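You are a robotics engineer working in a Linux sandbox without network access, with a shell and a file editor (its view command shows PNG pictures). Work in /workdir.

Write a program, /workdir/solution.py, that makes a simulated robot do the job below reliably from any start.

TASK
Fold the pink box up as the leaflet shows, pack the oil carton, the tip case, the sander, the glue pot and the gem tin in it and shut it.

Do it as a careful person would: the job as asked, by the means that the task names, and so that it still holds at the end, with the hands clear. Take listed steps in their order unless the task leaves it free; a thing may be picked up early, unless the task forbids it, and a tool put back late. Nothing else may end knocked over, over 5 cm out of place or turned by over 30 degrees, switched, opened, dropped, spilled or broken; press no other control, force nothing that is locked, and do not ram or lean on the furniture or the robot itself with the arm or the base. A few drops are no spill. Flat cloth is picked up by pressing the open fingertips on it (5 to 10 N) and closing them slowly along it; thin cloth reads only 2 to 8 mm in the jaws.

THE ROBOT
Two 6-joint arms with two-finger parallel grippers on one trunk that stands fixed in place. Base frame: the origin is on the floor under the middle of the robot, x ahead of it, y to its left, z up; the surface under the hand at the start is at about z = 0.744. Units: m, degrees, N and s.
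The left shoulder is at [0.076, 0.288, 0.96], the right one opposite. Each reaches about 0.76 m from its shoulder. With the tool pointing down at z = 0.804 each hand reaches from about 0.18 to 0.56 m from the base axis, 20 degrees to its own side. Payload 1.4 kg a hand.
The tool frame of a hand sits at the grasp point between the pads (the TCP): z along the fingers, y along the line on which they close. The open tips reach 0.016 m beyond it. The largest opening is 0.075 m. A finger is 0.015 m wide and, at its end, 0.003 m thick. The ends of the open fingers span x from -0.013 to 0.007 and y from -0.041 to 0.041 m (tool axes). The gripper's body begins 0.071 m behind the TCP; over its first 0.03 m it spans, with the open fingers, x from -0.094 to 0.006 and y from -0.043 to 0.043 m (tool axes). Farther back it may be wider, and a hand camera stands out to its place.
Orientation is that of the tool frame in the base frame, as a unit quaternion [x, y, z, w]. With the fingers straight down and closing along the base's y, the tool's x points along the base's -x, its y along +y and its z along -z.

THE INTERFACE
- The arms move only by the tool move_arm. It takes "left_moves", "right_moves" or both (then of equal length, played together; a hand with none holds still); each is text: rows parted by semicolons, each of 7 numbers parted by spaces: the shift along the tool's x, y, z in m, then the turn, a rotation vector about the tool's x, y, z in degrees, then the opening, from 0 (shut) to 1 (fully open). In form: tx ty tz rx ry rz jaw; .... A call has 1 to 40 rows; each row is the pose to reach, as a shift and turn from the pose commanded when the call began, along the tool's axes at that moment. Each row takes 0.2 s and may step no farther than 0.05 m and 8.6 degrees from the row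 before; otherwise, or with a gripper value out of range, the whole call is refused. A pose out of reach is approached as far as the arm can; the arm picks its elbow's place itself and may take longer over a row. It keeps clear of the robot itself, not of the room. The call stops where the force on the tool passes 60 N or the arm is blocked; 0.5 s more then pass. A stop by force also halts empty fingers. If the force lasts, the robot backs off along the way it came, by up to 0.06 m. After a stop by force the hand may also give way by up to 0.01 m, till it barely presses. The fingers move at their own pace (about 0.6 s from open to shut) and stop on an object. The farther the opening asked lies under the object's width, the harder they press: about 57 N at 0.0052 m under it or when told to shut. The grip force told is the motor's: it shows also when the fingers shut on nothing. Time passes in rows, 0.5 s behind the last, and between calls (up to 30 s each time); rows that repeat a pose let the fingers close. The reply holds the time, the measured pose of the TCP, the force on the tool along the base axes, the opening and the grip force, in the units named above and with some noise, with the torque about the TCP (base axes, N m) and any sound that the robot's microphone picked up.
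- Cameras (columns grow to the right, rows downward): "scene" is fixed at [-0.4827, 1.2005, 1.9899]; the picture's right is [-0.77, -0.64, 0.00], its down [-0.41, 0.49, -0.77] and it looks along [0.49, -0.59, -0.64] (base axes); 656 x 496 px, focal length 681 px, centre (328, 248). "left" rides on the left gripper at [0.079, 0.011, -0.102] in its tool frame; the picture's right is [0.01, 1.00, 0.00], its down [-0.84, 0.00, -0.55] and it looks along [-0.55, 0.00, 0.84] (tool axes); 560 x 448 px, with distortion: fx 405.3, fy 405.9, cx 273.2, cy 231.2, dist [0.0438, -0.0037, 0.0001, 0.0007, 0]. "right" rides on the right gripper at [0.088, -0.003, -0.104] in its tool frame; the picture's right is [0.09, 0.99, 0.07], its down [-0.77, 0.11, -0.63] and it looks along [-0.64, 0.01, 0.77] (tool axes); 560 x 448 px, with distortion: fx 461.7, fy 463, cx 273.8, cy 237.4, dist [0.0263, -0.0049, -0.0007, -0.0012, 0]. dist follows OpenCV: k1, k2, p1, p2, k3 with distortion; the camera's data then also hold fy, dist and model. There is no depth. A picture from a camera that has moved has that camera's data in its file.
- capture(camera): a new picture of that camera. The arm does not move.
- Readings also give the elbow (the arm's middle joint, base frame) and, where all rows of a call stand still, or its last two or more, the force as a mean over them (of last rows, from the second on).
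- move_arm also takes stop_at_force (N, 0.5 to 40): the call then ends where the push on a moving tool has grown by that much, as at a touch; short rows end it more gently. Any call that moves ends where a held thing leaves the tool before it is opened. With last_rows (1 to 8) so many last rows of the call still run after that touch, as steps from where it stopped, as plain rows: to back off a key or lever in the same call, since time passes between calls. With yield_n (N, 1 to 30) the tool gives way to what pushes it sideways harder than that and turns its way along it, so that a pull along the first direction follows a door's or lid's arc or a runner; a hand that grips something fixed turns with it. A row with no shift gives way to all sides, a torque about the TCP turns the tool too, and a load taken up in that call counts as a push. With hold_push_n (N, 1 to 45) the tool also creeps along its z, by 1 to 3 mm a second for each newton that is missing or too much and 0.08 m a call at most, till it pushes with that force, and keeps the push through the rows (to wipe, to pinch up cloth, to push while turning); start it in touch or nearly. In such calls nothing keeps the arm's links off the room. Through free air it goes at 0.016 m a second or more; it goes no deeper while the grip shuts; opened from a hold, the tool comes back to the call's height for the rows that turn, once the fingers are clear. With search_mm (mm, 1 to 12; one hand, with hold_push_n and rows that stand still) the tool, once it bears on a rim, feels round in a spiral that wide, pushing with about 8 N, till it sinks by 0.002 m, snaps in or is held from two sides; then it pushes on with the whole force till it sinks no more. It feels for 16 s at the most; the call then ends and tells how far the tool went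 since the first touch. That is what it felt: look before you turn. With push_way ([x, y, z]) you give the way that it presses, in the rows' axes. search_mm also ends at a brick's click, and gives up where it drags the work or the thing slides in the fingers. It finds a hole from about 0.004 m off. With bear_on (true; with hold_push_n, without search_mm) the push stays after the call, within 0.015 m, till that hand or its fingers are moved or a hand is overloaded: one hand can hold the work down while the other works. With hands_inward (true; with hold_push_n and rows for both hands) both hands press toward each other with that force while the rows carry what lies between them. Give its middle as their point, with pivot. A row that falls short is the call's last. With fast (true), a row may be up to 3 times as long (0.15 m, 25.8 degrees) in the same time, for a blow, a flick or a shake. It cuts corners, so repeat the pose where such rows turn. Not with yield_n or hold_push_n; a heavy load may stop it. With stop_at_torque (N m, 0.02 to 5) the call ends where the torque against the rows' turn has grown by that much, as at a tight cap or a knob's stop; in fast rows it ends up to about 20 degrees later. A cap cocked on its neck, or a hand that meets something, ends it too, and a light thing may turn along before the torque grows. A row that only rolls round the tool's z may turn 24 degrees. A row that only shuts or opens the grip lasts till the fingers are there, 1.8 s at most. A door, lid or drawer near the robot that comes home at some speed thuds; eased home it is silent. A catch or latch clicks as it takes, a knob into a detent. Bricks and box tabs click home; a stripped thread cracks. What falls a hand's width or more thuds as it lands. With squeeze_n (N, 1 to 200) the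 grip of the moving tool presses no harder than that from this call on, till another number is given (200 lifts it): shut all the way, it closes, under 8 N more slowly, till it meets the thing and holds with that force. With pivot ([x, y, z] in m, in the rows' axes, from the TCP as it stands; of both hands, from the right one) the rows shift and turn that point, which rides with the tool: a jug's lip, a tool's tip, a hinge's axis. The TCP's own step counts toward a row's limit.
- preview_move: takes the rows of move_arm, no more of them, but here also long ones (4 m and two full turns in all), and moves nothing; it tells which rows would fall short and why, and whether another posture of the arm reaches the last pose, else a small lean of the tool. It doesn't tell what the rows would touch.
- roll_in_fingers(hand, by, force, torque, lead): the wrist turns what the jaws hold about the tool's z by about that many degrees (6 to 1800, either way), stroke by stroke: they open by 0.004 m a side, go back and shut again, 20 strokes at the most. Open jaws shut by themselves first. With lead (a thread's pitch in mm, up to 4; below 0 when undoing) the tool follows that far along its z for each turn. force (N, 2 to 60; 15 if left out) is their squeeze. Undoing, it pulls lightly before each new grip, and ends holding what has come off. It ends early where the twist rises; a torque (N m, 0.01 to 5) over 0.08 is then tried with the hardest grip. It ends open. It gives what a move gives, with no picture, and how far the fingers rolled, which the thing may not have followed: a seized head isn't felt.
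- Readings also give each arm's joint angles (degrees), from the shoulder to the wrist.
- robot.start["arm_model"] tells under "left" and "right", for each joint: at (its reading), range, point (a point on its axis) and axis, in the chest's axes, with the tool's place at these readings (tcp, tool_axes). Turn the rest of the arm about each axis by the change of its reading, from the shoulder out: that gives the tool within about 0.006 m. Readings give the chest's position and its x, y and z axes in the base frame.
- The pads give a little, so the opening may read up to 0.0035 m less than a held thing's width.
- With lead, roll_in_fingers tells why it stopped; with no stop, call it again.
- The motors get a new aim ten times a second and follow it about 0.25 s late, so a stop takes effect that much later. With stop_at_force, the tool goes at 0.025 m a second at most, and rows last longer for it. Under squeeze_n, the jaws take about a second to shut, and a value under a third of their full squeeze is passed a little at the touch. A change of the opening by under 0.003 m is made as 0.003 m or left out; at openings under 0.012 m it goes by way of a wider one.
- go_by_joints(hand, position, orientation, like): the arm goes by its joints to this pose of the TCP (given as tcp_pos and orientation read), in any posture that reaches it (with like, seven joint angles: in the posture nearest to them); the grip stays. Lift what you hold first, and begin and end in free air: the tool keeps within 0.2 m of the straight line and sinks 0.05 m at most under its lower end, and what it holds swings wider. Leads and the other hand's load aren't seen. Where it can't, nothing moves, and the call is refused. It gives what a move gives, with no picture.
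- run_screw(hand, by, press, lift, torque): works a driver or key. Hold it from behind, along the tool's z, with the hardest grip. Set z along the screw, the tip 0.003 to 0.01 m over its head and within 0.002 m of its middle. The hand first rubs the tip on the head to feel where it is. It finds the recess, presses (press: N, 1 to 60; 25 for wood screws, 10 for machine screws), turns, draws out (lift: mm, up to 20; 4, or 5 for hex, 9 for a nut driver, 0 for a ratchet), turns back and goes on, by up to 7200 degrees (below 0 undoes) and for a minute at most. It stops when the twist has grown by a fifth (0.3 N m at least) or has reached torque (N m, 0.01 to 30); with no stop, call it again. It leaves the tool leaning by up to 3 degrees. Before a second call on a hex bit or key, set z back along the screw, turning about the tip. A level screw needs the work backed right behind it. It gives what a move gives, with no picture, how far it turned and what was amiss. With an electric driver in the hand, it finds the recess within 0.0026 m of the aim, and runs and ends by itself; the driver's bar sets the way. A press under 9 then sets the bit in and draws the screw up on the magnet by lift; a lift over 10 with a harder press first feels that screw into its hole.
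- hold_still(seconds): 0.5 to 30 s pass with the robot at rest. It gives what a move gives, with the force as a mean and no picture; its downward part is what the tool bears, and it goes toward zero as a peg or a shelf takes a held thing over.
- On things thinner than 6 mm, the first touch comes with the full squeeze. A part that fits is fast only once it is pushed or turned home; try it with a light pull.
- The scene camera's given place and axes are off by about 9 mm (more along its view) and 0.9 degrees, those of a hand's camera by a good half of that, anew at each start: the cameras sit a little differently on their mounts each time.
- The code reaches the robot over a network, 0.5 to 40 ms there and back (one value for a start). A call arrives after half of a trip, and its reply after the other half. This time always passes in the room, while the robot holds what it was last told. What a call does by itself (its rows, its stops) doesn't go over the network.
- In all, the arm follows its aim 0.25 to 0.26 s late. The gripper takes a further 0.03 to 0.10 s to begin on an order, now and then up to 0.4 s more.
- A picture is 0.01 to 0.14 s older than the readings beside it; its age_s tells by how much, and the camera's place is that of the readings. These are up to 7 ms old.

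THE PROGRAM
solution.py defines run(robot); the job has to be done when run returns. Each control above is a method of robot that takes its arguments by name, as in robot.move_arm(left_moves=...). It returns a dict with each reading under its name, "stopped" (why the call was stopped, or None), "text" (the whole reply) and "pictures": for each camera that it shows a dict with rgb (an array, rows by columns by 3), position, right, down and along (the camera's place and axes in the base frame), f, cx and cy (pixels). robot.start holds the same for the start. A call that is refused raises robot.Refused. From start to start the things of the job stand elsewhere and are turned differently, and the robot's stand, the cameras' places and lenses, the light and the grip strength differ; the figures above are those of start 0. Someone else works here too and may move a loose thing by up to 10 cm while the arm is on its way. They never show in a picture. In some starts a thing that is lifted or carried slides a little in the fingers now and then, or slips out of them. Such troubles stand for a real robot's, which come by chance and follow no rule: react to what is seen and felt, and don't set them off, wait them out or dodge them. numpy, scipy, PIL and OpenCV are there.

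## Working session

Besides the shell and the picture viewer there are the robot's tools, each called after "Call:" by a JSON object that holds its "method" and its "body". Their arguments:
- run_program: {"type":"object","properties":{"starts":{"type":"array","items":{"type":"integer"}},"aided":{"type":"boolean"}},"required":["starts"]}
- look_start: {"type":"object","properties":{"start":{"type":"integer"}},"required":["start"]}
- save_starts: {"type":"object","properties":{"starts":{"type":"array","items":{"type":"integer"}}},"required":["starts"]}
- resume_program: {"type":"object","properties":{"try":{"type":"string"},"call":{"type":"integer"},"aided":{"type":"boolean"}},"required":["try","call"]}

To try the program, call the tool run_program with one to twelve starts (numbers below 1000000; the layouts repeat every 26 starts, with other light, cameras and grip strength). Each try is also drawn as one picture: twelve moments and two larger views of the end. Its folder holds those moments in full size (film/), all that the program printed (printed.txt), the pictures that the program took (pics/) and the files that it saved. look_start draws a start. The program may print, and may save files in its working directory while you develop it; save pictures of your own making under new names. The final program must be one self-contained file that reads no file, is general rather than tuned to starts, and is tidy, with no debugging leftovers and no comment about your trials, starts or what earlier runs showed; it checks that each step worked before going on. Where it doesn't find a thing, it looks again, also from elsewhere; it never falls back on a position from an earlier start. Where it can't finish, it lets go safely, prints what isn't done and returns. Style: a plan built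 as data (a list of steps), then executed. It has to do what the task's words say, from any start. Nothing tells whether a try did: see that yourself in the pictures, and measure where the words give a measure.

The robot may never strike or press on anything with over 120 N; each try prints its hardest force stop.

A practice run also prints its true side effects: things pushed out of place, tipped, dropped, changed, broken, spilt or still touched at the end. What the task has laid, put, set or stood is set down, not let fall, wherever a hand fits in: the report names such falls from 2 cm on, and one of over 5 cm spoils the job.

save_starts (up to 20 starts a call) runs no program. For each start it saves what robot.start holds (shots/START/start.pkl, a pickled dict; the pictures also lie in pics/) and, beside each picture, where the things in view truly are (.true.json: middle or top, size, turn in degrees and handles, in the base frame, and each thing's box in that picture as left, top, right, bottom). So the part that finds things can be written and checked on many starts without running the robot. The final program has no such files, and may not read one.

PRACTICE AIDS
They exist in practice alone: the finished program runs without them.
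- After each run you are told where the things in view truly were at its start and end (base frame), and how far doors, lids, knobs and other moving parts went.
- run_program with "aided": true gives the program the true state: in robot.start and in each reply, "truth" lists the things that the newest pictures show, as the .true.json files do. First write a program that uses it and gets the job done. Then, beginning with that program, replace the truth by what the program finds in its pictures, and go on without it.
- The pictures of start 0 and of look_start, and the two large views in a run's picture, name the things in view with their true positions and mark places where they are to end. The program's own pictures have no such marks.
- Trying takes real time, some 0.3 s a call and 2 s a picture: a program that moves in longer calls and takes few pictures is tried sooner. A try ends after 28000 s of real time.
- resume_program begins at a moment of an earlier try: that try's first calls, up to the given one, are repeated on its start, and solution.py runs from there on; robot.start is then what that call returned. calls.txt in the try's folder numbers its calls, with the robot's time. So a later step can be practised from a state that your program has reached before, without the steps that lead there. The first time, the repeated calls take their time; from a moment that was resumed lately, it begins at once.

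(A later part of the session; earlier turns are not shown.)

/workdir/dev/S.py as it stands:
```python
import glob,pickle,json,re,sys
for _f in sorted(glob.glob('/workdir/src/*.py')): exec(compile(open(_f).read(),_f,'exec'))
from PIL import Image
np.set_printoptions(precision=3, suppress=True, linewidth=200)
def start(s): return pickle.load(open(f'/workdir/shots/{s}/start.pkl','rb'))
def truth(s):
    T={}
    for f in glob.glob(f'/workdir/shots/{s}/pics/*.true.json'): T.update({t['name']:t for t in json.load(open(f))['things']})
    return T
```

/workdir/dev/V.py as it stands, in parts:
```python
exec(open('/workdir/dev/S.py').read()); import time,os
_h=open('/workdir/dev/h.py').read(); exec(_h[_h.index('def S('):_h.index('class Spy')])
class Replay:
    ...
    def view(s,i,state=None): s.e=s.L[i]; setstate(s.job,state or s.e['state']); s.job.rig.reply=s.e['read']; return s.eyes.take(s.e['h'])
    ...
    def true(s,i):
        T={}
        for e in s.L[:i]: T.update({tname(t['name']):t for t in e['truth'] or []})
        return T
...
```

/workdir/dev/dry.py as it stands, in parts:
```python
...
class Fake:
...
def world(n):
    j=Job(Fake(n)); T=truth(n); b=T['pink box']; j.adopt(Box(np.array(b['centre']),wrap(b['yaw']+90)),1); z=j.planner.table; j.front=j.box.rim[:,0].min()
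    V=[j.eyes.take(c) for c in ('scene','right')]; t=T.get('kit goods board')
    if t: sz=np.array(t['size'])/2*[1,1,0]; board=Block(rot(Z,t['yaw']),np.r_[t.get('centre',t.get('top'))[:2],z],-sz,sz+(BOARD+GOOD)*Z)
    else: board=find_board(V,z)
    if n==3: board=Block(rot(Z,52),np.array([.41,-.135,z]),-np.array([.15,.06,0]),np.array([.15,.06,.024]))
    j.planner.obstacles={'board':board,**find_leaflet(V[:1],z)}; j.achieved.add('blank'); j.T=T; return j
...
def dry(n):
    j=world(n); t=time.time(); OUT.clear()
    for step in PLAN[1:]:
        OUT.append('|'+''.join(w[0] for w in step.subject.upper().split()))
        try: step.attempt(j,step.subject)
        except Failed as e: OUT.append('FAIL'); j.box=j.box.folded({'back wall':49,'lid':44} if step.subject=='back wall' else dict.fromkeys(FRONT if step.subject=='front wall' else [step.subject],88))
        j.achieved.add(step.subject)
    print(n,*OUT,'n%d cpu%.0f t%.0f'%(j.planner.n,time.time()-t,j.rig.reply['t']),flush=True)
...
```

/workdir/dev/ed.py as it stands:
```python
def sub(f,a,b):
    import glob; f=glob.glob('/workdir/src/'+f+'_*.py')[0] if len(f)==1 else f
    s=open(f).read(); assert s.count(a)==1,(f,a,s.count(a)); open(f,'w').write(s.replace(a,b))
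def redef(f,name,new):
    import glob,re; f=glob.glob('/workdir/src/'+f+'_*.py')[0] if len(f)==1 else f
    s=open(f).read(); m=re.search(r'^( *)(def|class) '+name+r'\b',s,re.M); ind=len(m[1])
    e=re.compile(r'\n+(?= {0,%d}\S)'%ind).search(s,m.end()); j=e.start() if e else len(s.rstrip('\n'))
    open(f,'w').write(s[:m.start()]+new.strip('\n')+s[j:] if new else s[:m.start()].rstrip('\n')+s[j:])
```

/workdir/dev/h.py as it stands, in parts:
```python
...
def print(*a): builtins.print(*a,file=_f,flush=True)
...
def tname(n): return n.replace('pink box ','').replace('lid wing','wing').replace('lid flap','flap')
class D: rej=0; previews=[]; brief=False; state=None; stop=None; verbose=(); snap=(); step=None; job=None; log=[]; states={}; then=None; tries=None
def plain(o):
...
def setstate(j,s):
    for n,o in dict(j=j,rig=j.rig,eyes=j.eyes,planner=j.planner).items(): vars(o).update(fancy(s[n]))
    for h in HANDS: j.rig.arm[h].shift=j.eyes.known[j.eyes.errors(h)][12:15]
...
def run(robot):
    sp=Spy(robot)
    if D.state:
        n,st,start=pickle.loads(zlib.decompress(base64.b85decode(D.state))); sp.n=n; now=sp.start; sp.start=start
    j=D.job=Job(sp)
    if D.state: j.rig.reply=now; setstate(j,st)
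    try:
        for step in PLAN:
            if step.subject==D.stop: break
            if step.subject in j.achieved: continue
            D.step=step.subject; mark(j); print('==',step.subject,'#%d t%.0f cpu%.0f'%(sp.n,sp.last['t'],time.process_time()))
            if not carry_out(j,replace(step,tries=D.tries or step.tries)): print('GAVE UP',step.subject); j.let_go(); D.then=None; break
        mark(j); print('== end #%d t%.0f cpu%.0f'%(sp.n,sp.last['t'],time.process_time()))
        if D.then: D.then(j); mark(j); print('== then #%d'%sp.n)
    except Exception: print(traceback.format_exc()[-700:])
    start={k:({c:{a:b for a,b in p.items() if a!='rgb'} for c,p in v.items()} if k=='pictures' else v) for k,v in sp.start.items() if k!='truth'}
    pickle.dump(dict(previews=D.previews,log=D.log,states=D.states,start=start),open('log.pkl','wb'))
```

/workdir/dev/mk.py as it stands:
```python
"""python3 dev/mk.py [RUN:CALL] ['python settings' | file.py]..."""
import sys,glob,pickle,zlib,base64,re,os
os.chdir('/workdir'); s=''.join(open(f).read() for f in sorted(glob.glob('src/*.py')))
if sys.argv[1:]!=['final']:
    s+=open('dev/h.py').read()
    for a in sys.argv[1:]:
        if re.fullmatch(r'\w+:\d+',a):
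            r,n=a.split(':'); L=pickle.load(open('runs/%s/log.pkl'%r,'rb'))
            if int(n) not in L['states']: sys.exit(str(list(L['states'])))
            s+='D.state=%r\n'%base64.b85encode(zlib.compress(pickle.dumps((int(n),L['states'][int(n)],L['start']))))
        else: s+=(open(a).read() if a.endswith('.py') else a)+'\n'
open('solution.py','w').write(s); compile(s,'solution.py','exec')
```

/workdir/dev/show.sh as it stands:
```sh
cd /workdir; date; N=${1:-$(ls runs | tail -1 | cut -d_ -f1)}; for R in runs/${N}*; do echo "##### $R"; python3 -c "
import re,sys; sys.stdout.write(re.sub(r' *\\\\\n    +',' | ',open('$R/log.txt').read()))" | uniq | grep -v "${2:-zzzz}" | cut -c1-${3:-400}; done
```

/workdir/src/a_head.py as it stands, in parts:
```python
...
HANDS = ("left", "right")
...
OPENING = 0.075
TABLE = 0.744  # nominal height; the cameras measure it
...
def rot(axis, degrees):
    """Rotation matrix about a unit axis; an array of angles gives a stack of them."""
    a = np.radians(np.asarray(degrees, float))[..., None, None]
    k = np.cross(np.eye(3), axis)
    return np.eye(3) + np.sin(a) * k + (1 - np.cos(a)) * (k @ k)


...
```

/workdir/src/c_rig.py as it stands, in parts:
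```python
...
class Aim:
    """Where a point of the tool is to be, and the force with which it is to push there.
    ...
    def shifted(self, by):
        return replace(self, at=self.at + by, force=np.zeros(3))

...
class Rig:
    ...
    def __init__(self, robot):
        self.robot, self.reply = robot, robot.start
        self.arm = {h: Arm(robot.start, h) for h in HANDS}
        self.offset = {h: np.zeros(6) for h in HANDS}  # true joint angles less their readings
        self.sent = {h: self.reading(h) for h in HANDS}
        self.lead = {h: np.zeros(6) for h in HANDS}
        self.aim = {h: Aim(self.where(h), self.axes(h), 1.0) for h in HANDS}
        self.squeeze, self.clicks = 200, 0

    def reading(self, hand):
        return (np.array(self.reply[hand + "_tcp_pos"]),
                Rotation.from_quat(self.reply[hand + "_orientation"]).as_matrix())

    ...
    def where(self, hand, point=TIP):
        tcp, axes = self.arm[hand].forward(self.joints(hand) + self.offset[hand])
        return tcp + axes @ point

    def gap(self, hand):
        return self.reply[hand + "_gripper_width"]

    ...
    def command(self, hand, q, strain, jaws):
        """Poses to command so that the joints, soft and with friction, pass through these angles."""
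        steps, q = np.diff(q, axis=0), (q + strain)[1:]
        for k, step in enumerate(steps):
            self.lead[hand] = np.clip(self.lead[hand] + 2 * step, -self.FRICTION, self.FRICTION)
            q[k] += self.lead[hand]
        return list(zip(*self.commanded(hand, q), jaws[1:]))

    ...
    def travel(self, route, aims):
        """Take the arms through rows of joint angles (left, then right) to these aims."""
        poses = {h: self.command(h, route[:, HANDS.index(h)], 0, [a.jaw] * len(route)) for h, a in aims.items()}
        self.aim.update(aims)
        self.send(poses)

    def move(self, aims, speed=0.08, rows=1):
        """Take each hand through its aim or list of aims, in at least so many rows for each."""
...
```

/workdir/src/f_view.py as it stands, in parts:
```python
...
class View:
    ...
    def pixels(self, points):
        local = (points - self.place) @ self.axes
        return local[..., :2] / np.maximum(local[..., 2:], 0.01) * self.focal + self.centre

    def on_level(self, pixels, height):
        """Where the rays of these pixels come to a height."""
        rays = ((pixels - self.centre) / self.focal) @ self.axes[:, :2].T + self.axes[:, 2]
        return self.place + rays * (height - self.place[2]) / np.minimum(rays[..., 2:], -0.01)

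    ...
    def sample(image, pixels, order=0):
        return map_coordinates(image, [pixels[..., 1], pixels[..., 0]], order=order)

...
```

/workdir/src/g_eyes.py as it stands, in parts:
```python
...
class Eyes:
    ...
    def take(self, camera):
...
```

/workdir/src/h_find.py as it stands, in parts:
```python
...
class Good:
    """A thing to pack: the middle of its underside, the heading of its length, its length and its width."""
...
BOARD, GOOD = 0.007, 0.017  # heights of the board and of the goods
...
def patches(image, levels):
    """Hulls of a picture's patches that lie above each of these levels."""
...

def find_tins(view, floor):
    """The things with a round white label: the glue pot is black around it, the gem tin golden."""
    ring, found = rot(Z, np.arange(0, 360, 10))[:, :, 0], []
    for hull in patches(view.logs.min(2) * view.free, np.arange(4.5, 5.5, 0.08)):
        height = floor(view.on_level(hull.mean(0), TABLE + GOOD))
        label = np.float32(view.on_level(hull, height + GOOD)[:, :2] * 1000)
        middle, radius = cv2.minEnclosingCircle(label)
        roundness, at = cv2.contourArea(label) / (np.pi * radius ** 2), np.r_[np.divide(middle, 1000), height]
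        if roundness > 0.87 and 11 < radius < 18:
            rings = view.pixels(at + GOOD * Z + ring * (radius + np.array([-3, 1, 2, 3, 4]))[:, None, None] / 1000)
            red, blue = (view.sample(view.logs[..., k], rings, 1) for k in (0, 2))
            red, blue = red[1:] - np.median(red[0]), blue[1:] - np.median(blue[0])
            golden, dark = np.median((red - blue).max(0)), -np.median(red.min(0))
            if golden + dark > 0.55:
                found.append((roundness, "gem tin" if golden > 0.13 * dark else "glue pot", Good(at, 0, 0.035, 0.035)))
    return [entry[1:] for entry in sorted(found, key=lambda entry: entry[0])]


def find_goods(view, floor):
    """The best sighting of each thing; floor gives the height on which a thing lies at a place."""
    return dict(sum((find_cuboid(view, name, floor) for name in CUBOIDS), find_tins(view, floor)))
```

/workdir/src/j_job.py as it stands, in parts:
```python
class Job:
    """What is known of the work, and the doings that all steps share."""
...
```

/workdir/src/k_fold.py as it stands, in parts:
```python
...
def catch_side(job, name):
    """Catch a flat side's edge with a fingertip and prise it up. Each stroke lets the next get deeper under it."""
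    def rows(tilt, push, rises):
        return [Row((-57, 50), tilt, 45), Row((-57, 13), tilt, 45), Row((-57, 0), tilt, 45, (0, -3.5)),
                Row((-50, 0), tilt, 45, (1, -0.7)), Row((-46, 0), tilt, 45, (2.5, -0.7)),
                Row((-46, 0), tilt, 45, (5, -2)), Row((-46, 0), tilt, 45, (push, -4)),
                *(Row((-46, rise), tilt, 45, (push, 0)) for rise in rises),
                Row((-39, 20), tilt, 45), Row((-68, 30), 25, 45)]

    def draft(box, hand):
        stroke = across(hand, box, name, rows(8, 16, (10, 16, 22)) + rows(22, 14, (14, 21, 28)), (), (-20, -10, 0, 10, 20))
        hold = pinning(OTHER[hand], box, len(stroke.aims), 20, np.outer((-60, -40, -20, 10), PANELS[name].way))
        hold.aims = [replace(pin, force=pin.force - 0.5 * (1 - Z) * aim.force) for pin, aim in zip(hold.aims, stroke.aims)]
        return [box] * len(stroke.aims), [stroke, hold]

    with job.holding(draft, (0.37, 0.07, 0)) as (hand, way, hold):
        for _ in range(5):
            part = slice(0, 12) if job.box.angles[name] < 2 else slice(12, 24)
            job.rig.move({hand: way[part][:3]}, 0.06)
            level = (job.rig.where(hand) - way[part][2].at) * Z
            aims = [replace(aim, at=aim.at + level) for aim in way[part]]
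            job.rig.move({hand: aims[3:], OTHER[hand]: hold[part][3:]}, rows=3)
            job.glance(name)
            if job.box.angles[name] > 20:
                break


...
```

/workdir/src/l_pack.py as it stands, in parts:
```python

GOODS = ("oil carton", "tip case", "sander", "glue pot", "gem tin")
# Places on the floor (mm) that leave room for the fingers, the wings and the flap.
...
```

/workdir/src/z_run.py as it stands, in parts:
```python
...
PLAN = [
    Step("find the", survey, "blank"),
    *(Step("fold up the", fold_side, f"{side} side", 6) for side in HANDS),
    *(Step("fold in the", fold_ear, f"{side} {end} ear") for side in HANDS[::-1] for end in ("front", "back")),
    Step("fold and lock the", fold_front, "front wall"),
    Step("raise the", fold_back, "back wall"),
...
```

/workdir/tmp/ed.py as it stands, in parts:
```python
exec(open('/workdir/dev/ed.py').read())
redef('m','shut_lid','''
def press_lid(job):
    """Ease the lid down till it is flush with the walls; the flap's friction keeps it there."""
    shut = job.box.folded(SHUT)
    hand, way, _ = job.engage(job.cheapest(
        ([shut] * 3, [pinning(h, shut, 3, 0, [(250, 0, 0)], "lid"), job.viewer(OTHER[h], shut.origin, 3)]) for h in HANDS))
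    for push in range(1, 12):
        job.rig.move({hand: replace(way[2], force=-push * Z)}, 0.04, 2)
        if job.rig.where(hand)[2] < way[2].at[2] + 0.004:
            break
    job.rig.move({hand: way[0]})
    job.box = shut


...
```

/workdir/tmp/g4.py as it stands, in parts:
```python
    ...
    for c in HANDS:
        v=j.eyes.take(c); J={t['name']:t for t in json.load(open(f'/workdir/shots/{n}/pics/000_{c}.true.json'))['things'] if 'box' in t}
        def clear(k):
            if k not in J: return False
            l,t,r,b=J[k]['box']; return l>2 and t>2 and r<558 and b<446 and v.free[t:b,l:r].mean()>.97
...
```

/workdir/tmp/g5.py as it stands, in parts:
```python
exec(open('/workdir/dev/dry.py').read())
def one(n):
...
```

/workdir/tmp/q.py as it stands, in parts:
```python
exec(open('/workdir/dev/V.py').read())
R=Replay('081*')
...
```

```bash
cd /workdir && cat > tmp/e.py <<'E'
exec(open('/workdir/dev/ed.py').read())
sub('c','''        self.squeeze, self.clicks = 200, 0
''','''        self.squeeze, self.clicks = 200, 0
        self.adrift = False  # after a stop, the poses that the robot counts from are known only roughly
''')
sub('c','''        poses = {h: self.command(h, route''','''        if self.adrift:
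            self.anchor()
        poses = {h: self.command(h, route''')
sub('c','''        self.sent = {h: self.reading(h) for h in HANDS}
        if not harmless''','''        self.sent, self.adrift = {h: self.reading(h) for h in HANDS}, True
        if not harmless''')
redef('c','relax','''
    def anchor(self):
        """Command the last poses outright."""
        with suppress(self.robot.Refused):
            for h, (place, axes) in self.sent.items():
                self.reply = self.robot.go_by_joints(hand=h, position=place.tolist(), like=self.reply[h + "_joint angles"],
                                                     orientation=Rotation.from_matrix(axes).as_quat().tolist())
            self.adrift = False

    def relax(self):
        """Command both hands to where they are."""
        self.sent = {h: self.reading(h) for h in HANDS}
        self.aim = {h: Aim(self.where(h), self.axes(h), min(self.gap(h) / OPENING, 1)) for h in HANDS}
        self.anchor()
''')
redef('h','find_tins','''
def find_tins(view, floor):
    """The things with a round white label: the glue pot is black around it, the gem tin golden."""
    ring, found = rot(Z, np.arange(0, 360, 10))[:, :, 0], []
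    for hull in patches(view.logs.min(2) * view.free, np.arange(4.5, 5.5, 0.08)):
        height = floor(view.on_level(hull.mean(0), TABLE + GOOD))
        label = np.float32(view.on_level(hull, height + GOOD)[:, :2] * 1000)
        middle, radius = cv2.minEnclosingCircle(label)
        roundness, at = cv2.contourArea(label) / (np.pi * radius ** 2), np.r_[np.divide(middle, 1000), height]
        if roundness > 0.87 and 11 < radius < 18:
            rings = view.pixels(at + GOOD * Z + ring * np.array([9, 13, 14, 15, 16, 17])[:, None, None] / 1000)
            green, blue = (view.sample(view.logs[..., k], rings, 1) for k in (1, 2))
            green, blue = green[1:] - np.median(green[0]), blue[1:] - np.median(blue[0])
            golden, dark = np.percentile((green - blue).max(0), 35), -np.median(green.min(0))
            DBG.append((golden,dark,at,roundness))
            if golden + dark > 0.4:
                found.append((roundness, "gem tin" if golden > 0.15 * dark else "glue pot", Good(at, 0, 0.035, 0.035)))
    found.sort(key=lambda entry: entry[0])
    return [(name, good) for k, (_, name, good) in enumerate(found)
            if all(np.linalg.norm(good.origin - better.origin) > 0.02 for *_, better in found[k + 1:])]
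''')
E
python3 tmp/e.py; cat > tmp/g6.py <<'E'
exec(open('/workdir/dev/dry.py').read()); exec(open('/workdir/dev/V.py').read().split('\n',1)[1].replace('os.path','os.path'))
DBG=[]; A={'glue pot':[],'gem tin':[],'none':[]}
def note(v,floor,places,tag):
    DBG.clear(); find_tins(v,floor)
    for g,d,at,r in DBG:
        e,k=min([(np.linalg.norm(v.pixels(at+GOOD/2*Z)-p),k) for k,p in places.items()]+[(30,'none')]); A[k].append((g/d,g,d,r,tag))
for n in range(26):
    j=Job(Fake(n)); T=truth(n); z=T['pink box']['centre'][2]-.0015+BOARD
    for c in HANDS: note(j.eyes.take(c),lambda p:z,{t['name']:np.reshape(t['box'],(2,2)).mean(0) for t in json.load(open(f'/workdir/shots/{n}/pics/000_{c}.true.json'))['things'] if 'box' in t and t['name'] in A},n)
R=Replay('082*')
for i,e in enumerate(R.L):
    if e['h']!='scene': v=R.view(i); T=R.true(i+1); note(v,partial(floor_at,R.job),{k:v.pixels(np.array(T[k]['centre'])-[.006,.004,0]) for k in A if k in T},100+i)
for k,a in A.items(): a=np.array(sorted(a)); print(k,len(a)); print(a[-5:] if k!='gem tin' else a[:9])
E
python3 tmp/g6.py
```

```text
glue pot 324
[[  0.02    0.025   1.272   0.936 101.   ]
 [  0.021   0.025   1.228   0.95  101.   ]
 [  0.022   0.016   0.755   0.936   9.   ]
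 [  0.023   0.017   0.755   0.938   9.   ]
 [  0.025   0.019   0.756   0.946   9.   ]]
gem tin 180
[[  0.047   0.035   0.748   0.896  22.   ]
 [  0.075   0.055   0.74    0.905  22.   ]
 [  0.08    0.06    0.744   0.935  22.   ]
 [  0.081   0.06    0.743   0.902  22.   ]
 [  0.084   0.063   0.748   0.95   22.   ]
 [  0.085   0.063   0.748   0.932  22.   ]
 [  0.085   0.063   0.75    0.943  22.   ]
 [  0.092   0.049   0.534   0.927 113.   ]
 [  0.099   0.05    0.504   0.891 113.   ]]
none 0
[]
```

```bash
cd /workdir && sed -i 's/ring \* np.array(\[9, 13, 14, 15, 16, 17\])/ring * (radius + np.array([-4, 0, 1, 2, 3]))/; s/np.percentile((green - blue).max(0), 35)/np.percentile((green - blue)[:3].max(0), 60)/' src/h_find.py; python3 tmp/g6.py
```

```text
glue pot 324
[[ 0.042  0.051  1.207  0.874 13.   ]
 [ 0.043  0.05   1.183  0.907 13.   ]
 [ 0.051  0.058  1.138  0.912 13.   ]
 [ 0.053  0.061  1.156  0.891 13.   ]
 [ 0.06   0.068  1.137  0.915 13.   ]]
gem tin 180
[[  0.217   0.156   0.72    0.896  22.   ]
 [  0.262   0.198   0.754   0.884  22.   ]
 [  0.263   0.257   0.979   0.874  19.   ]
 [  0.272   0.224   0.823   0.899  20.   ]
 [  0.291   0.233   0.799   0.891 113.   ]
 [  0.3     0.342   1.139   0.909  18.   ]
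 [  0.303   0.218   0.718   0.878 143.   ]
 [  0.307   0.348   1.134   0.914  18.   ]
 [  0.318   0.241   0.757   0.891  20.   ]]
none 0
[]
```

```bash
cd /workdir && sed -i '/DBG.append/d; s/golden > 0.15 \* dark/golden > 0.14 * dark/' src/h_find.py; python3 - <<'E'
s=open('/workdir/dev/h.py').read()
s=s.replace("setstate(j,st)\n","setstate(j,st); exec(D.patch)\n").replace("class D: rej=0;","class D: patch=''; rej=0;")
open('/workdir/dev/h.py','w').write(s)
E
python3 dev/mk.py 082_start15:694 'D.tries=2; D.patch="j.rig.adrift=True; del j.packed[\"gem tin\"]; j.achieved.discard(\"gem tin\")"; D.verbose=("tuck_draft",); D.snap=("scene",)'
```

```text
(no output)
```

Call:
{"method": "resume_program", "body": {"try": "082_start15", "call": 694, "aided": true}}

```text
start 15: the program ran to its end; ended at 1119 s after 105 calls; force stops 0; side effects: none; picture: runs/083_start15/film.png
truly, at the start (base frame, m): pink box middle [0.407, 0.054, 0.741], turned -92.0 degrees; oil carton middle [0.534, -0.373, 0.757], turned 80.0 degrees; pink box inside top [0.409, 0.054, 0.742], turned -92.0 degrees; tip case middle [0.472, -0.321, 0.756], turned 96.0 degrees; sander middle [0.426, -0.288, 0.757], turned 80.0 degrees; glue pot middle [0.368, -0.253, 0.757], turned 171.0 degrees; gem tin middle [0.367, -0.18, 0.758], turned -13.0 degrees; pink box wall top middle [0.279, 0.059, 0.741], turned to -0.0 degrees (shut 90.0, open 0.0); pink box inner wall middle [0.252, 0.06, 0.741], turned to 0.0 degrees (shut 90.0, open 0.0); pink box front wall middle [0.307, 0.058, 0.741], turned to -0.0 degrees (shut 90.0, open 0.0); pink box right front ear middle [0.301, -0.063, 0.741], turned to -0.0 degrees (shut 90.0, open 0.0); kit goods board middle [0.444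, -0.285, 0.744], turned -131.0 degrees; pink box right side middle [0.403, -0.066, 0.741], turned to 0.0 degrees (shut 90.0, open 0.0); pink box left front ear middle [0.309, 0.178, 0.741], turned to -0.0 degrees (shut 90.0, open 0.0); pink box left side middle [0.412, 0.175, 0.741], turned to 0.0 degrees (shut 90.0, open 0.0); pink box back wall middle [0.508, 0.051, 0.741], turned to -0.0 degrees (shut 90.0, open 0.0)
truly, at the end (base frame, m): pink box middle [0.368, 0.082, 0.741], turned -28.0 degrees; pink box inside top [0.369, 0.084, 0.742], turned -28.0 degrees; pink box wall top middle [0.333, 0.018, 0.789], turned to 79.7 degrees (shut 90.0, open 0.0); pink box inner wall middle [0.335, 0.021, 0.766], turned to 99.3 degrees (shut 90.0, open 0.0); pink box front wall middle [0.331, 0.015, 0.765], turned to 89.5 degrees (shut 90.0, open 0.0); pink box lid middle [0.371, 0.088, 0.786], turned to 94.7 degrees (shut 90.0, open 0.0); pink box lid flap middle [0.337, 0.025, 0.763], turned to 85.0 degrees (shut 90.0, open 0.0); pink box left lid wing middle [0.29, 0.129, 0.767], turned to 94.9 degrees (shut 90.0, open 0.0); pink box left back ear middle [0.342, 0.18, 0.765], turned to 89.4 degrees (shut 90.0, open 0.0); pink box left side middle [0.283, 0.128, 0.765], turned to 90.1 degrees (shut 90.0, open 0.0); pink box back wall middle [0.405, 0.15, 0.765], turned to 87.5 degrees (shut 90.0, open 0.0); pink box right lid wing middle [0.45, 0.043, 0.767], turned to 94.3 degrees (shut 90.0, open 0.0); pink box right side middle [0.452, 0.036, 0.765], turned to 91.1 degrees (shut 90.0, open 0.0); kit goods board middle [0.445, -0.285, 0.744], turned -131.0 degrees
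truly, parts that move: pink box wall top turns from 90 (shut) to 0 (open) degrees: -0 at the start, -0 to 79.7 on the way, 79.7 at the end; pink box inner wall turns from 90 (shut) to 0 (open) degrees: 0 at the start, 0 to 99.3 on the way, 99.3 at the end; pink box front wall turns from 90 (shut) to 0 (open) degrees: -0 at the start, -0 to 89.5 on the way, 89.5 at the end; pink box right front ear turns from 90 (shut) to 0 (open) degrees: -0 at the start, -0 to -0 on the way, -0 at the end; pink box right side turns from 90 (shut) to 0 (open) degrees: 0 at the start, 0 to 91.2 on the way, 91.1 at the end; pink box left front ear turns from 90 (shut) to 0 (open) degrees: -0 at the start, -0 to -0 on the way, -0 at the end; pink box left side turns from 90 (shut) to 0 (open) degrees: 0 at the start, 0 to 90.1 on the way, 90.1 at the end; pink box back wall turns from 90 (shut) to 0 (open) degrees: -0 at the start, -0 to 90.5 on the way, 87.5 at the end
```

```bash
cd /workdir && bash dev/show.sh
```

```text
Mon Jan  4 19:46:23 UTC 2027
##### runs/083_start15
== gem tin #694 t1019 cpu0
  sight v3
  sight v6 gem -8,-3,0
 > stow #706
  .stand right -,0.0 rej1 1s
  glance v9 0.89 (343,39,-29) d -5,-3,0,-1.0 LS=90/89 RS=90/91 LFE=90/? RFE=90/? LBE=89/? RBE=91/90 FW=90/90 WT=90/80 IW=90/99 BW=40/? LID=41/42 LW=97/? RW=94/95 FL=65/?
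  sight v10 gem -2,-2,0
    settle 1,1,2 e 0,0,1 | gap 35.6 | gap 35.6 | settle 2,1,2 e -1,-2,-1 \
  sight v13 gem -5,-3,0 IN -22,-70
== lid #726 t1053 cpu3
 > tuck_draft #726
  shift to 380,100 60
  look v16 0.90 (377,97,60) d -6,-3,0,-0.4 LBE=90/90 LW=97/96 FL=66/65
  .stand right -,-,-,0.7,-,1.2,-,1.1,0.2,0.5,-,0.3,0.1,-,0.6 rej1 4s
    746 r -121,-0,75 e-2,-1,-0 g0.0 l 162,-0,49 e0,-0,-0 g0.0 LBE=90 RBE=90 FW=90 WT=80 IW=99 BW=39 LID=42 LW=96 RW=95
    748 r -92,-0,25 e-2,0,-2 g0.0 l 133,-0,53 e-1,1,0 g0.0 
    750 r -80,-0,25 e-1,0,-2 g0.0 l 122,-0,55 e-0,-0,-0 g0.0 
    752 r -80,-0,25 e0,0,-1 g0.0 l 91,0,68 e-3,2,-0 g0.0 BW=67 LID=47
    754 r -80,-0,25 e0,-2,-2 g0.0 l 71,-0,69 e-3,3,-2 g0.0 BW=84 LID=54 FL=65
    756 r -80,-0,25 e0,-1,-2 g0.0 l 56,-0,63 e1,3,-2 g0.0 BW=90 LID=72
    758 r -116,-0,60 e-0,-0,0 g0.0 l 56,-0,63 e1,3,-2 g0.0 
    760 r -65,-0,143 e-1,1,-2 g45.4 l 56,-0,63 e1,3,-2 g0.0 LS=90
    762 r -56,0,112 e-1,-0,-2 g45.4 l 56,-0,63 e1,3,-2 g0.0 
    764 r -64,-0,94 e-2,1,-2 g45.4 l 56,-0,63 e1,3,-2 g0.0 
    766 r -64,-0,94 e-2,1,-2 g45.4 l 92,-0,70 e-1,1,-1 g0.0 LID=68
    768 r -64,-0,94 e-2,1,-2 g45.4 l 94,-0,36 e-1,2,-1 g0.0 
    770 r -54,-0,90 e-1,0,1 g45.4 l 84,-0,36 e-1,0,0 g0.0 BW=85 LID=73
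    772 r -43,-0,85 e3,-0,1 g45.4 l 84,-0,36 e-2,1,1 g0.0 FL=91
    774 r -36,-0,80 e5,-0,1 g45.6 l 84,-0,36 e-2,1,1 g0.0 FL=110
    776 r -42,-0,64 e9,-0,5 g45.6 l 84,-0,36 e-2,1,1 g0.0 LID=79
    778 r -62,-0,68 e5,-0,5 g45.9 l 84,-0,36 e-1,1,1 g0.0 BW=90 LID=74 FL=98
    780 r -66,0,54 e5,-0,5 g45.4 l 94,-0,36 e-0,1,-1 g0.0 LID=81
    782 r -69,-0,114 e-1,-0,1 g45.4 l 122,-0,75 e-0,1,0 g0.0 BW=86 FL=92
  look v38 0.63 (364,82,61) d -4,0,0,-0.5 LBE=85/89 BW=93/86 LID=77/82 LW=103/95 FL=88/92
    792 r -47,0,50 e-5,1,-3 g0.0 RS=91 LID=95 FL=85
    794 r -47,0,120 e-0,-0,0 g0.0 
  look v43 0.89 (362,79,61) d -6,-3,0,-0.8 LBE=76/89 BW=85/88 LID=99/95 FL=88/85
== end #799 t1119 cpu9
```

```bash
cd /workdir; cat > tmp/e.py <<'E'
exec(open('/workdir/dev/ed.py').read())
sub('m','''    for push in range(1, 12):
        job.rig.move({hand: replace(way[2], force=-push * Z)}, 0.04, 2)
        if job.rig.where(hand)[2] < way[2].at[2] + 0.004:
''','''    for push in range(12):
        job.rig.move({hand: replace(way[2].shifted(0.002 * Z), force=-push * Z)}, 0.04, 2)
        if job.rig.where(hand)[2] < way[2].at[2] + 0.003:
''')
sub('k','''        for _ in range(5):
            home = rig.clicks > clicks
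            rig.move({hand: way[-7:-2]}, 0.06, 7)
            if home:
                break
''','''        for _ in range(5):
            rig.move({hand: way[-7:-2]}, 0.06, 7)
            if rig.clicks > clicks:
                rig.move({hand: way[-7:-2] * 3}, 0.06, 7)  # more rocking squares the wall's top
                break
''')
sub('/workdir/dev/dry.py','for step in PLAN[1:]:','for step in [s for s in PLAN[1:] if s.subject not in GOODS]:')
E
python3 tmp/e.py; python3 dev/mk.py ''; (nohup python3 dev/dry.py $(seq 0 25) > tmp/dry.txt 2>&1 &)
```

```text
(no output)
```

Call:
{"method": "run_program", "body": {"starts": [0,3,13,17,22], "aided": true}}

```text
start 0: the program ran to its end; ended at 506 s after 365 calls; force stops 0; side effects: none; picture: runs/084_start0/film.png
truly, at the start (base frame, m): pink box middle [0.391, 0.14, 0.746], turned -95.0 degrees; oil carton middle [0.503, -0.237, 0.761], turned 67.0 degrees; pink box inside top [0.393, 0.14, 0.747], turned -95.0 degrees; tip case middle [0.432, -0.192, 0.761], turned -121.0 degrees; sander middle [0.386, -0.177, 0.762], turned -115.0 degrees; glue pot middle [0.342, -0.166, 0.762], turned -162.0 degrees; gem tin middle [0.307, -0.115, 0.762], turned 36.0 degrees; pink box right front ear middle [0.278, 0.03, 0.746], turned to -0.0 degrees (shut 90.0, open 0.0); pink box front wall middle [0.291, 0.15, 0.746], turned to -0.0 degrees (shut 90.0, open 0.0); pink box right side middle [0.38, 0.02, 0.746], turned to 0.0 degrees (shut 90.0, open 0.0); kit goods board middle [0.39, -0.184, 0.748], turned -111.0 degrees; pink box wall top middle [0.264, 0.153, 0.746], turned to -0.0 degrees (shut 90.0, open 0.0); pink box inner wall middle [0.237, 0.155, 0.746], turned to 0.0 degrees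 (shut 90.0, open 0.0); pink box right back ear middle [0.48, 0.011, 0.746], turned to 0.0 degrees (shut 90.0, open 0.0); pink box back wall middle [0.492, 0.131, 0.746], turned to -0.0 degrees (shut 90.0, open 0.0); pink box left front ear middle [0.301, 0.27, 0.746], turned to -0.0 degrees (shut 90.0, open 0.0)
truly, at the end (base frame, m): pink box middle [0.411, 0.082, 0.746], turned -87.0 degrees; pink box inside top [0.413, 0.082, 0.747], turned -87.0 degrees; tip case middle [0.432, -0.192, 0.761], turned -121.0 degrees; sander middle [0.386, -0.177, 0.762], turned -115.0 degrees; glue pot middle [0.342, -0.166, 0.762], turned -162.0 degrees; gem tin middle [0.307, -0.115, 0.762], turned 36.0 degrees; pink box right side middle [0.415, -0.016, 0.77], turned to 85.9 degrees (shut 90.0, open 0.0); pink box left side middle [0.407, 0.177, 0.77], turned to 94.7 degrees (shut 90.0, open 0.0); pink box right front ear middle [0.324, 0.004, 0.771], turned to 54.9 degrees (shut 90.0, open 0.0); pink box left front ear middle [0.337, 0.144, 0.767], turned to 94.1 degrees (shut 90.0, open 0.0); pink box right back ear middle [0.485, 0.014, 0.772], turned to 94.1 degrees (shut 90.0, open 0.0); pink box left back ear middle [0.506, 0.186, 0.77], turned to -11.7 degrees (shut 90.0, open 0.0); pink box front wall middle [0.31, 0.078, 0.746], turned to 0.0 degrees (shut 90.0, open 0.0); pink box wall top middle [0.283, 0.077, 0.746], turned to 0.1 degrees (shut 90.0, open 0.0); pink box back wall middle [0.512, 0.087, 0.746], turned to 0.0 degrees (shut 90.0, open 0.0); pink box inner wall middle [0.256, 0.075, 0.746], turned to 0.0 degrees (shut 90.0, open 0.0)
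truly, parts that move: pink box right front ear turns from 90 (shut) to 0 (open) degrees: -0 at the start, -24.7 to 94.2 on the way, 54.9 at the end; pink box front wall turns from 90 (shut) to 0 (open) degrees: -0 at the start, -0 to 1 on the way, 0 at the end; pink box right side turns from 90 (shut) to 0 (open) degrees: 0 at the start, 0 to 145 on the way, 85.9 at the end; pink box wall top turns from 90 (shut) to 0 (open) degrees: -0 at the start, -0 to 0.1 on the way, 0.1 at the end; pink box inner wall turns from 90 (shut) to 0 (open) degrees: 0 at the start, 0 to 0 on the way, 0 at the end; pink box right back ear turns from 90 (shut) to 0 (open) degrees: 0 at the start, -24.7 to 172 on the way, 94.1 at the end; pink box back wall turns from 90 (shut) to 0 (open) degrees: -0 at the start, -4 to 0.1 on the way, 0 at the end; pink box left front ear turns from 90 (shut) to 0 (open) degrees: -0 at the start, -26.9 to 100.8 on the way, 94.1 at the end

start 3: the program ran to its end; ended at 317 s after 257 calls; force stops 0; side effects: none; picture: runs/084_start3/film.png
truly, at the start (base frame, m): pink box middle [0.432, 0.185, 0.749], turned -98.0 degrees; oil carton middle [0.475, -0.04, 0.766], turned 128.0 degrees; pink box inside top [0.434, 0.184, 0.751], turned -98.0 degrees; tip case middle [0.459, -0.105, 0.765], turned -27.0 degrees; sander middle [0.418, -0.153, 0.766], turned 137.0 degrees; glue pot middle [0.398, -0.2, 0.765], turned -120.0 degrees; gem tin middle [0.329, -0.201, 0.765], turned 180.0 degrees; pink box right front ear middle [0.314, 0.08, 0.749], turned to -0.0 degrees (shut 90.0, open 0.0); pink box wall top middle [0.305, 0.203, 0.749], turned to -0.0 degrees (shut 90.0, open 0.0); pink box front wall middle [0.333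, 0.199, 0.749], turned to -0.0 degrees (shut 90.0, open 0.0); pink box inner wall middle [0.279, 0.207, 0.749], turned to -0.0 degrees (shut 90.0, open 0.0); pink box right side middle [0.415, 0.065, 0.749], turned to 0.0 degrees (shut 90.0, open 0.0); pink box left front ear middle [0.348, 0.318, 0.749], turned to -0.0 degrees (shut 90.0, open 0.0); pink box left side middle [0.449, 0.304, 0.749], turned to 0.0 degrees (shut 90.0, open 0.0); pink box right back ear middle [0.514, 0.051, 0.749], turned to 0.0 degrees (shut 90.0, open 0.0); pink box back wall middle [0.532, 0.17, 0.749], turned to -0.0 degrees (shut 90.0, open 0.0)
truly, at the end (base frame, m): pink box middle [0.385, 0.121, 0.749], turned -77.0 degrees; oil carton middle [0.475, -0.04, 0.766], turned 128.0 degrees; pink box inside top [0.387, 0.121, 0.751], turned -77.0 degrees; tip case middle [0.459, -0.105, 0.765], turned -27.0 degrees; sander middle [0.418, -0.153, 0.766], turned 137.0 degrees; glue pot middle [0.398, -0.2, 0.765], turned -120.0 degrees; gem tin middle [0.329, -0.201, 0.765], turned 180.0 degrees; pink box left side middle [0.363, 0.218, 0.773], turned to 82.7 degrees (shut 90.0, open 0.0); pink box right front ear middle [0.33, 0.042, 0.771], turned to 94.1 degrees (shut 90.0, open 0.0); pink box right side middle [0.406, 0.029, 0.773], turned to 94.7 degrees (shut 90.0, open 0.0); pink box left back ear middle [0.459, 0.245, 0.772], turned to -11.8 degrees (shut 90.0, open 0.0); pink box left front ear middle [0.263, 0.202, 0.772], turned to -11.9 degrees (shut 90.0, open 0.0); pink box front wall middle [0.287, 0.099, 0.749], turned to 0.0 degrees (shut 90.0, open 0.0); pink box right back ear middle [0.504, 0.044, 0.774], turned to -13.9 degrees (shut 90.0, open 0.0); pink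 box wall top middle [0.26, 0.093, 0.749], turned to 0.0 degrees (shut 90.0, open 0.0); pink box back wall middle [0.483, 0.143, 0.749], turned to 0.1 degrees (shut 90.0, open 0.0)
truly, parts that move: pink box right front ear turns from 90 (shut) to 0 (open) degrees: -0 at the start, -30.4 to 94.2 on the way, 94.1 at the end; pink box wall top turns from 90 (shut) to 0 (open) degrees: -0 at the start, -0 to -0 on the way, 0 at the end; pink box front wall turns from 90 (shut) to 0 (open) degrees: -0 at the start, -0 to 0.1 on the way, 0 at the end; pink box inner wall turns from 90 (shut) to 0 (open) degrees: -0 at the start, -0 to -0 on the way, -0 at the end; pink box right side turns from 90 (shut) to 0 (open) degrees: 0 at the start, 0 to 147.3 on the way, 94.7 at the end; pink box left front ear turns from 90 (shut) to 0 (open) degrees: -0 at the start, -27.6 to -0 on the way, -11.9 at the end; pink box left side turns from 90 (shut) to 0 (open) degrees: 0 at the start, 0 to 146.1 on the way, 82.7 at the end; pink box right back ear turns from 90 (shut) to 0 (open) degrees: 0 at the start, -30.3 to 0 on the way, -13.9 at the end

start 13: the program ran to its end; ended at 946 s after 642 calls; force stops 0; side effects: none; picture: runs/084_start13/film.png
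truly, at the start (base frame, m): pink box middle [0.435, 0.23, 0.75], turned -12.0 degrees; oil carton middle [0.592, -0.161, 0.766], turned 64.0 degrees; pink box inside top [0.435, 0.232, 0.751], turned -12.0 degrees; tip case middle [0.533, -0.151, 0.765], turned 48.0 degrees; sander middle [0.501, -0.097, 0.766], turned 57.0 degrees; glue pot middle [0.429, -0.122, 0.766], turned -1.0 degrees; gem tin middle [0.426, -0.069, 0.766], turned 41.0 degrees; pink box left front ear middle [0.296, 0.154, 0.75], turned to -0.0 degrees (shut 90.0, open 0.0); pink box wall top middle [0.409, 0.105, 0.75], turned to -0.0 degrees (shut 90.0, open 0.0); pink box front wall middle [0.415, 0.132, 0.75], turned to -0.0 degrees (shut 90.0, open 0.0); pink box left side middle [0.317, 0.255, 0.75], turned to -0.0 degrees (shut 90.0, open 0.0); pink box inner wall middle [0.404, 0.079, 0.75], turned to -0.0 degrees (shut 90.0, open 0.0); pink box left back ear middle [0.337, 0.353, 0.75], turned to 0.0 degrees (shut 90.0, open 0.0); pink box right front ear middle [0.533, 0.106, 0.75], turned to -0.0 degrees (shut 90.0, open 0.0); pink box back wall middle [0.455, 0.329, 0.75], turned to -0.0 degrees (shut 90.0, open 0.0); pink box right side middle [0.553, 0.206, 0.75], turned to 0.0 degrees (shut 90.0, open 0.0)
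truly, at the end (base frame, m): pink box middle [0.364, 0.129, 0.75], turned -70.0 degrees; oil carton middle [0.592, -0.161, 0.766], turned 64.0 degrees; pink box inside top [0.365, 0.13, 0.751], turned -70.0 degrees; tip case middle [0.533, -0.151, 0.765], turned 48.0 degrees; sander middle [0.501, -0.097, 0.766], turned 57.0 degrees; glue pot middle [0.429, -0.122, 0.766], turned -1.0 degrees; gem tin middle [0.426, -0.069, 0.766], turned 41.0 degrees; pink box left lid wing middle [0.409, 0.254, 0.86], turned to 59.1 degrees (shut 90.0, open 0.0); pink box lid flap middle [0.455, 0.163, 0.948], turned to -10.7 degrees (shut 90.0, open 0.0); pink box right lid wing middle [0.497, 0.061, 0.861], turned to 0.8 degrees (shut 90.0, open 0.0); pink box lid middle [0.459, 0.165, 0.858], turned to 45.3 degrees (shut 90.0, open 0.0); pink box wall top middle [0.295, 0.104, 0.798], turned to 83.0 degrees (shut 90.0, open 0.0); pink box left side middle [0.33, 0.219, 0.774], turned to 91.0 degrees (shut 90.0, open 0.0); pink box right side middle [0.397, 0.039, 0.774], turned to 89.8 degrees (shut 90.0, open 0.0); pink box left back ear middle [0.407, 0.219, 0.773], turned to 93.3 degrees (shut 90.0, open 0.0); pink box inner wall middle [0.298, 0.105, 0.775], turned to 96.1 degrees (shut 90.0, open 0.0)
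truly, parts that move: pink box left front ear turns from 90 (shut) to 0 (open) degrees: -0 at the start, -27.9 to 172 on the way, 89.6 at the end; pink box wall top turns from 90 (shut) to 0 (open) degrees: -0 at the start, -3.5 to 98 on the way, 83 at the end; pink box front wall turns from 90 (shut) to 0 (open) degrees: -0 at the start, -7.7 to 90.8 on the way, 89.4 at the end; pink box left side turns from 90 (shut) to 0 (open) degrees: -0 at the start, -0 to 146.3 on the way, 91 at the end; pink box inner wall turns from 90 (shut) to 0 (open) degrees: -0 at the start, -2.7 to 102.6 on the way, 96.1 at the end; pink box left back ear turns from 90 (shut) to 0 (open) degrees: 0 at the start, -27.9 to 172 on the way, 93.3 at the end; pink box right front ear turns from 90 (shut) to 0 (open) degrees: -0 at the start, -14 to 172 on the way, 89.6 at the end; pink box back wall turns from 90 (shut) to 0 (open) degrees: -0 at the start, -1.5 to 66.5 on the way, 49.5 at the end

start 17: the program ran to its end; ended at 529 s after 423 calls; force stops 0; side effects: none; picture: runs/084_start17/film.png
truly, at the start (base frame, m): pink box middle [0.422, 0.049, 0.739], turned -132.0 degrees; oil carton middle [0.434, -0.371, 0.756], turned 170.0 degrees; pink box inside top [0.423, 0.048, 0.741], turned -132.0 degrees; tip case middle [0.403, -0.318, 0.755], turned 20.0 degrees; sander middle [0.375, -0.247, 0.757], turned 11.0 degrees; glue pot middle [0.316, -0.201, 0.755], turned -33.0 degrees; gem tin middle [0.351, -0.139, 0.756], turned -28.0 degrees; pink box right front ear middle [0.265, 0.027, 0.739], turned to -0.0 degrees (shut 90.0, open 0.0); pink box right side middle [0.342, -0.042, 0.739], turned to 0.0 degrees (shut 90.0, open 0.0); kit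 goods board middle [0.361, -0.268, 0.742], turned -152.0 degrees; pink box front wall middle [0.346, 0.116, 0.739], turned to -0.0 degrees (shut 90.0, open 0.0); pink box wall top middle [0.326, 0.134, 0.739], turned to -0.0 degrees (shut 90.0, open 0.0); pink box inner wall middle [0.306, 0.152, 0.739], turned to 0.0 degrees (shut 90.0, open 0.0); pink box right back ear middle [0.417, -0.108, 0.739], turned to 0.0 degrees (shut 90.0, open 0.0); pink box back wall middle [0.497, -0.018, 0.739], turned to -0.0 degrees (shut 90.0, open 0.0); pink box left front ear middle [0.425, 0.207, 0.739], turned to -0.0 degrees (shut 90.0, open 0.0)
truly, at the end (base frame, m): pink box middle [0.431, 0.084, 0.739], turned -83.0 degrees; oil carton middle [0.435, -0.38, 0.756], turned 171.0 degrees; pink box inside top [0.433, 0.084, 0.741], turned -83.0 degrees; tip case middle [0.403, -0.328, 0.755], turned 21.0 degrees; sander middle [0.374, -0.258, 0.757], turned 12.0 degrees; glue pot middle [0.314, -0.213, 0.755], turned -33.0 degrees; gem tin middle [0.348, -0.15, 0.756], turned -27.0 degrees; pink box right front ear middle [0.368, 0.01, 0.761], turned to 94.0 degrees (shut 90.0, open 0.0); pink box right side middle [0.442, -0.01, 0.763], turned to 94.4 degrees (shut 90.0, open 0.0); pink box left side middle [0.419, 0.182, 0.763], turned to 84.1 degrees (shut 90.0, open 0.0); pink box left back ear middle [0.518, 0.2, 0.762], turned to -12.6 degrees (shut 90.0, open 0.0); pink box left front ear middle [0.318, 0.176, 0.762], turned to -12.5 degrees (shut 90.0, open 0.0); pink box front wall middle [0.331, 0.072, 0.739], turned to 0.0 degrees (shut 90.0, open 0.0); pink box right back ear middle [0.542, -0.004, 0.764], turned to -12.1 degrees (shut 90.0, open 0.0); pink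 box wall top middle [0.304, 0.068, 0.739], turned to -0.0 degrees (shut 90.0, open 0.0); pink box inner wall middle [0.277, 0.065, 0.739], turned to 0.0 degrees (shut 90.0, open 0.0)
truly, parts that move: pink box right front ear turns from 90 (shut) to 0 (open) degrees: -0 at the start, -27.1 to 94.1 on the way, 94 at the end; pink box right side turns from 90 (shut) to 0 (open) degrees: 0 at the start, 0 to 145.9 on the way, 94.4 at the end; pink box front wall turns from 90 (shut) to 0 (open) degrees: -0 at the start, -0 to 0.4 on the way, 0 at the end; pink box wall top turns from 90 (shut) to 0 (open) degrees: -0 at the start, -0 to -0 on the way, -0 at the end; pink box inner wall turns from 90 (shut) to 0 (open) degrees: 0 at the start, 0 to 0 on the way, 0 at the end; pink box right back ear turns from 90 (shut) to 0 (open) degrees: 0 at the start, -27.1 to 0.9 on the way, -12.1 at the end; pink box back wall turns from 90 (shut) to 0 (open) degrees: -0 at the start, -0.4 to 0.1 on the way, 0 at the end; pink box left front ear turns from 90 (shut) to 0 (open) degrees: -0 at the start, -27.9 to -0 on the way, -12.5 at the end

start 22: the program ran to its end; ended at 388 s after 302 calls; force stops 0; side effects: none; picture: runs/084_start22/film.png
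truly, at the start (base frame, m): pink box middle [0.478, 0.217, 0.734], turned -90.0 degrees; oil carton middle [0.571, -0.018, 0.75], turned 103.0 degrees; pink box inside top [0.48, 0.217, 0.735], turned -90.0 degrees; tip case middle [0.633, -0.009, 0.749], turned -90.0 degrees; sander middle [0.498, -0.004, 0.75], turned -69.0 degrees; glue pot middle [0.382, 0.022, 0.75], turned 91.0 degrees; gem tin middle [0.436, -0.002, 0.749], turned -61.0 degrees; pink box wall top middle [0.35, 0.217, 0.734], turned to -0.0 degrees (shut 90.0, open 0.0); pink box inner wall middle [0.323, 0.217, 0.734], turned to 0.0 degrees (shut 90.0, open 0.0); pink box front wall middle [0.377, 0.217, 0.734], turned to -0.0 degrees (shut 90.0, open 0.0); pink box right front ear middle [0.376, 0.096, 0.734], turned to -0.0 degrees (shut 90.0, open 0.0); pink box left front ear middle [0.375, 0.337, 0.734], turned to -0.0 degrees (shut 90.0, open 0.0); kit goods board middle [0.516, -0.001, 0.737], turned -88.0 degrees; pink box right side middle [0.478, 0.096, 0.734], turned to 0.0 degrees (shut 90.0, open 0.0); pink box left side middle [0.478, 0.338, 0.734], turned to 0.0 degrees (shut 90.0, open 0.0); pink box back wall middle [0.579, 0.217, 0.734], turned to -0.0 degrees (shut 90.0, open 0.0)
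truly, at the end (base frame, m): pink box middle [0.373, 0.191, 0.734], turned -79.0 degrees; oil carton middle [0.571, -0.018, 0.75], turned 103.0 degrees; pink box inside top [0.375, 0.191, 0.735], turned -79.0 degrees; tip case middle [0.633, -0.009, 0.749], turned -90.0 degrees; sander middle [0.498, -0.004, 0.75], turned -69.0 degrees; glue pot middle [0.382, 0.022, 0.75], turned 91.0 degrees; gem tin middle [0.436, -0.002, 0.749], turned -61.0 degrees; pink box left side middle [0.354, 0.289, 0.758], turned to 83.8 degrees (shut 90.0, open 0.0); pink box right side middle [0.392, 0.093, 0.758], turned to 80.6 degrees (shut 90.0, open 0.0); pink box left front ear middle [0.253, 0.276, 0.757], turned to -12.3 degrees (shut 90.0, open 0.0); pink box right front ear middle [0.302, 0.056, 0.754], turned to -42.5 degrees (shut 90.0, open 0.0); pink box left back ear middle [0.451, 0.313, 0.757], turned to -12.3 degrees (shut 90.0, open 0.0); pink box front wall middle [0.274, 0.172, 0.734], turned to 0.2 degrees (shut 90.0, open 0.0); pink box right back ear middle [0.489, 0.097, 0.755], turned to -32.0 degrees (shut 90.0, open 0.0); pink box wall top middle [0.247, 0.167, 0.734], turned to -0.0 degrees (shut 90.0, open 0.0); pink box back wall middle [0.472, 0.21, 0.734], turned to 0.0 degrees (shut 90.0, open 0.0)
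truly, parts that move: pink box wall top turns from 90 (shut) to 0 (open) degrees: -0 at the start, -0 to -0 on the way, -0 at the end; pink box inner wall turns from 90 (shut) to 0 (open) degrees: 0 at the start, 0 to 0 on the way, -0 at the end; pink box front wall turns from 90 (shut) to 0 (open) degrees: -0 at the start, -0 to 0.3 on the way, 0.2 at the end; pink box right front ear turns from 90 (shut) to 0 (open) degrees: -0 at the start, -77.5 to 0.3 on the way, -42.5 at the end; pink box left front ear turns from 90 (shut) to 0 (open) degrees: -0 at the start, -27.9 to -0 on the way, -12.3 at the end; pink box right side turns from 90 (shut) to 0 (open) degrees: 0 at the start, 0 to 158.1 on the way, 80.6 at the end; pink box left side turns from 90 (shut) to 0 (open) degrees: 0 at the start, 0 to 146.5 on the way, 83.8 at the end; pink box back wall turns from 90 (shut) to 0 (open) degrees: -0 at the start, -0.8 to -0 on the way, 0 at the end
```

```bash
cd /workdir; wc -l runs/084*/log.txt; for f in runs/084*/log.txt; do echo "## $f"; grep -E '^==|^[a-zA-Z]' $f | sed 's/ cpu.*//; s/== //' | tr '\n' ';' | cut -c1-1200; echo; done; grep -c . tmp/dry.txt; grep FAIL tmp/dry.txt | cut -c1-700
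```

```text
   86 runs/084_start0/log.txt
  140 runs/084_start13/log.txt
   89 runs/084_start17/log.txt
   72 runs/084_start22/log.txt
   55 runs/084_start3/log.txt
  442 total
## runs/084_start0/log.txt
blank #0 t0;left side #41 t30;right side #78 t90;right front ear #152 t189;right back ear #248 t332;left front ear #282 t384;GAVE UP left front ear;end #365 t506;

## runs/084_start13/log.txt
blank #0 t0;left side #41 t31;right side #78 t94;right side: the hands find no room;right side: the hands find no room;right front ear #211 t248;right back ear #271 t328;left front ear #324 t403;left back ear #385 t491;front wall #416 t542;back wall #466 t657;left wing #523 t753;GAVE UP left wing;end #642 t946;

## runs/084_start17/log.txt
blank #0 t0;left side #41 t29;left side: the box has moved;right side #123 t147;right side: the hands find no room;right front ear #333 t410;GAVE UP right front ear;end #423 t529;

## runs/084_start22/log.txt
blank #0 t0;left side #41 t29;right side #78 t89;right side: the hands find no room;right front ear #211 t282;right front ear: the fingers missed the right front ear;right front ear: the fingers missed the right front ear;right front ear: the fingers missed the right front ear;GAVE UP right front ear;end #302 t388;

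## runs/084_start3/log.txt
blank #0 t0;left side #41 t27;right side #78 t88;right front ear #144 t180;GAVE UP right front ear;end #257 t317;

26
```

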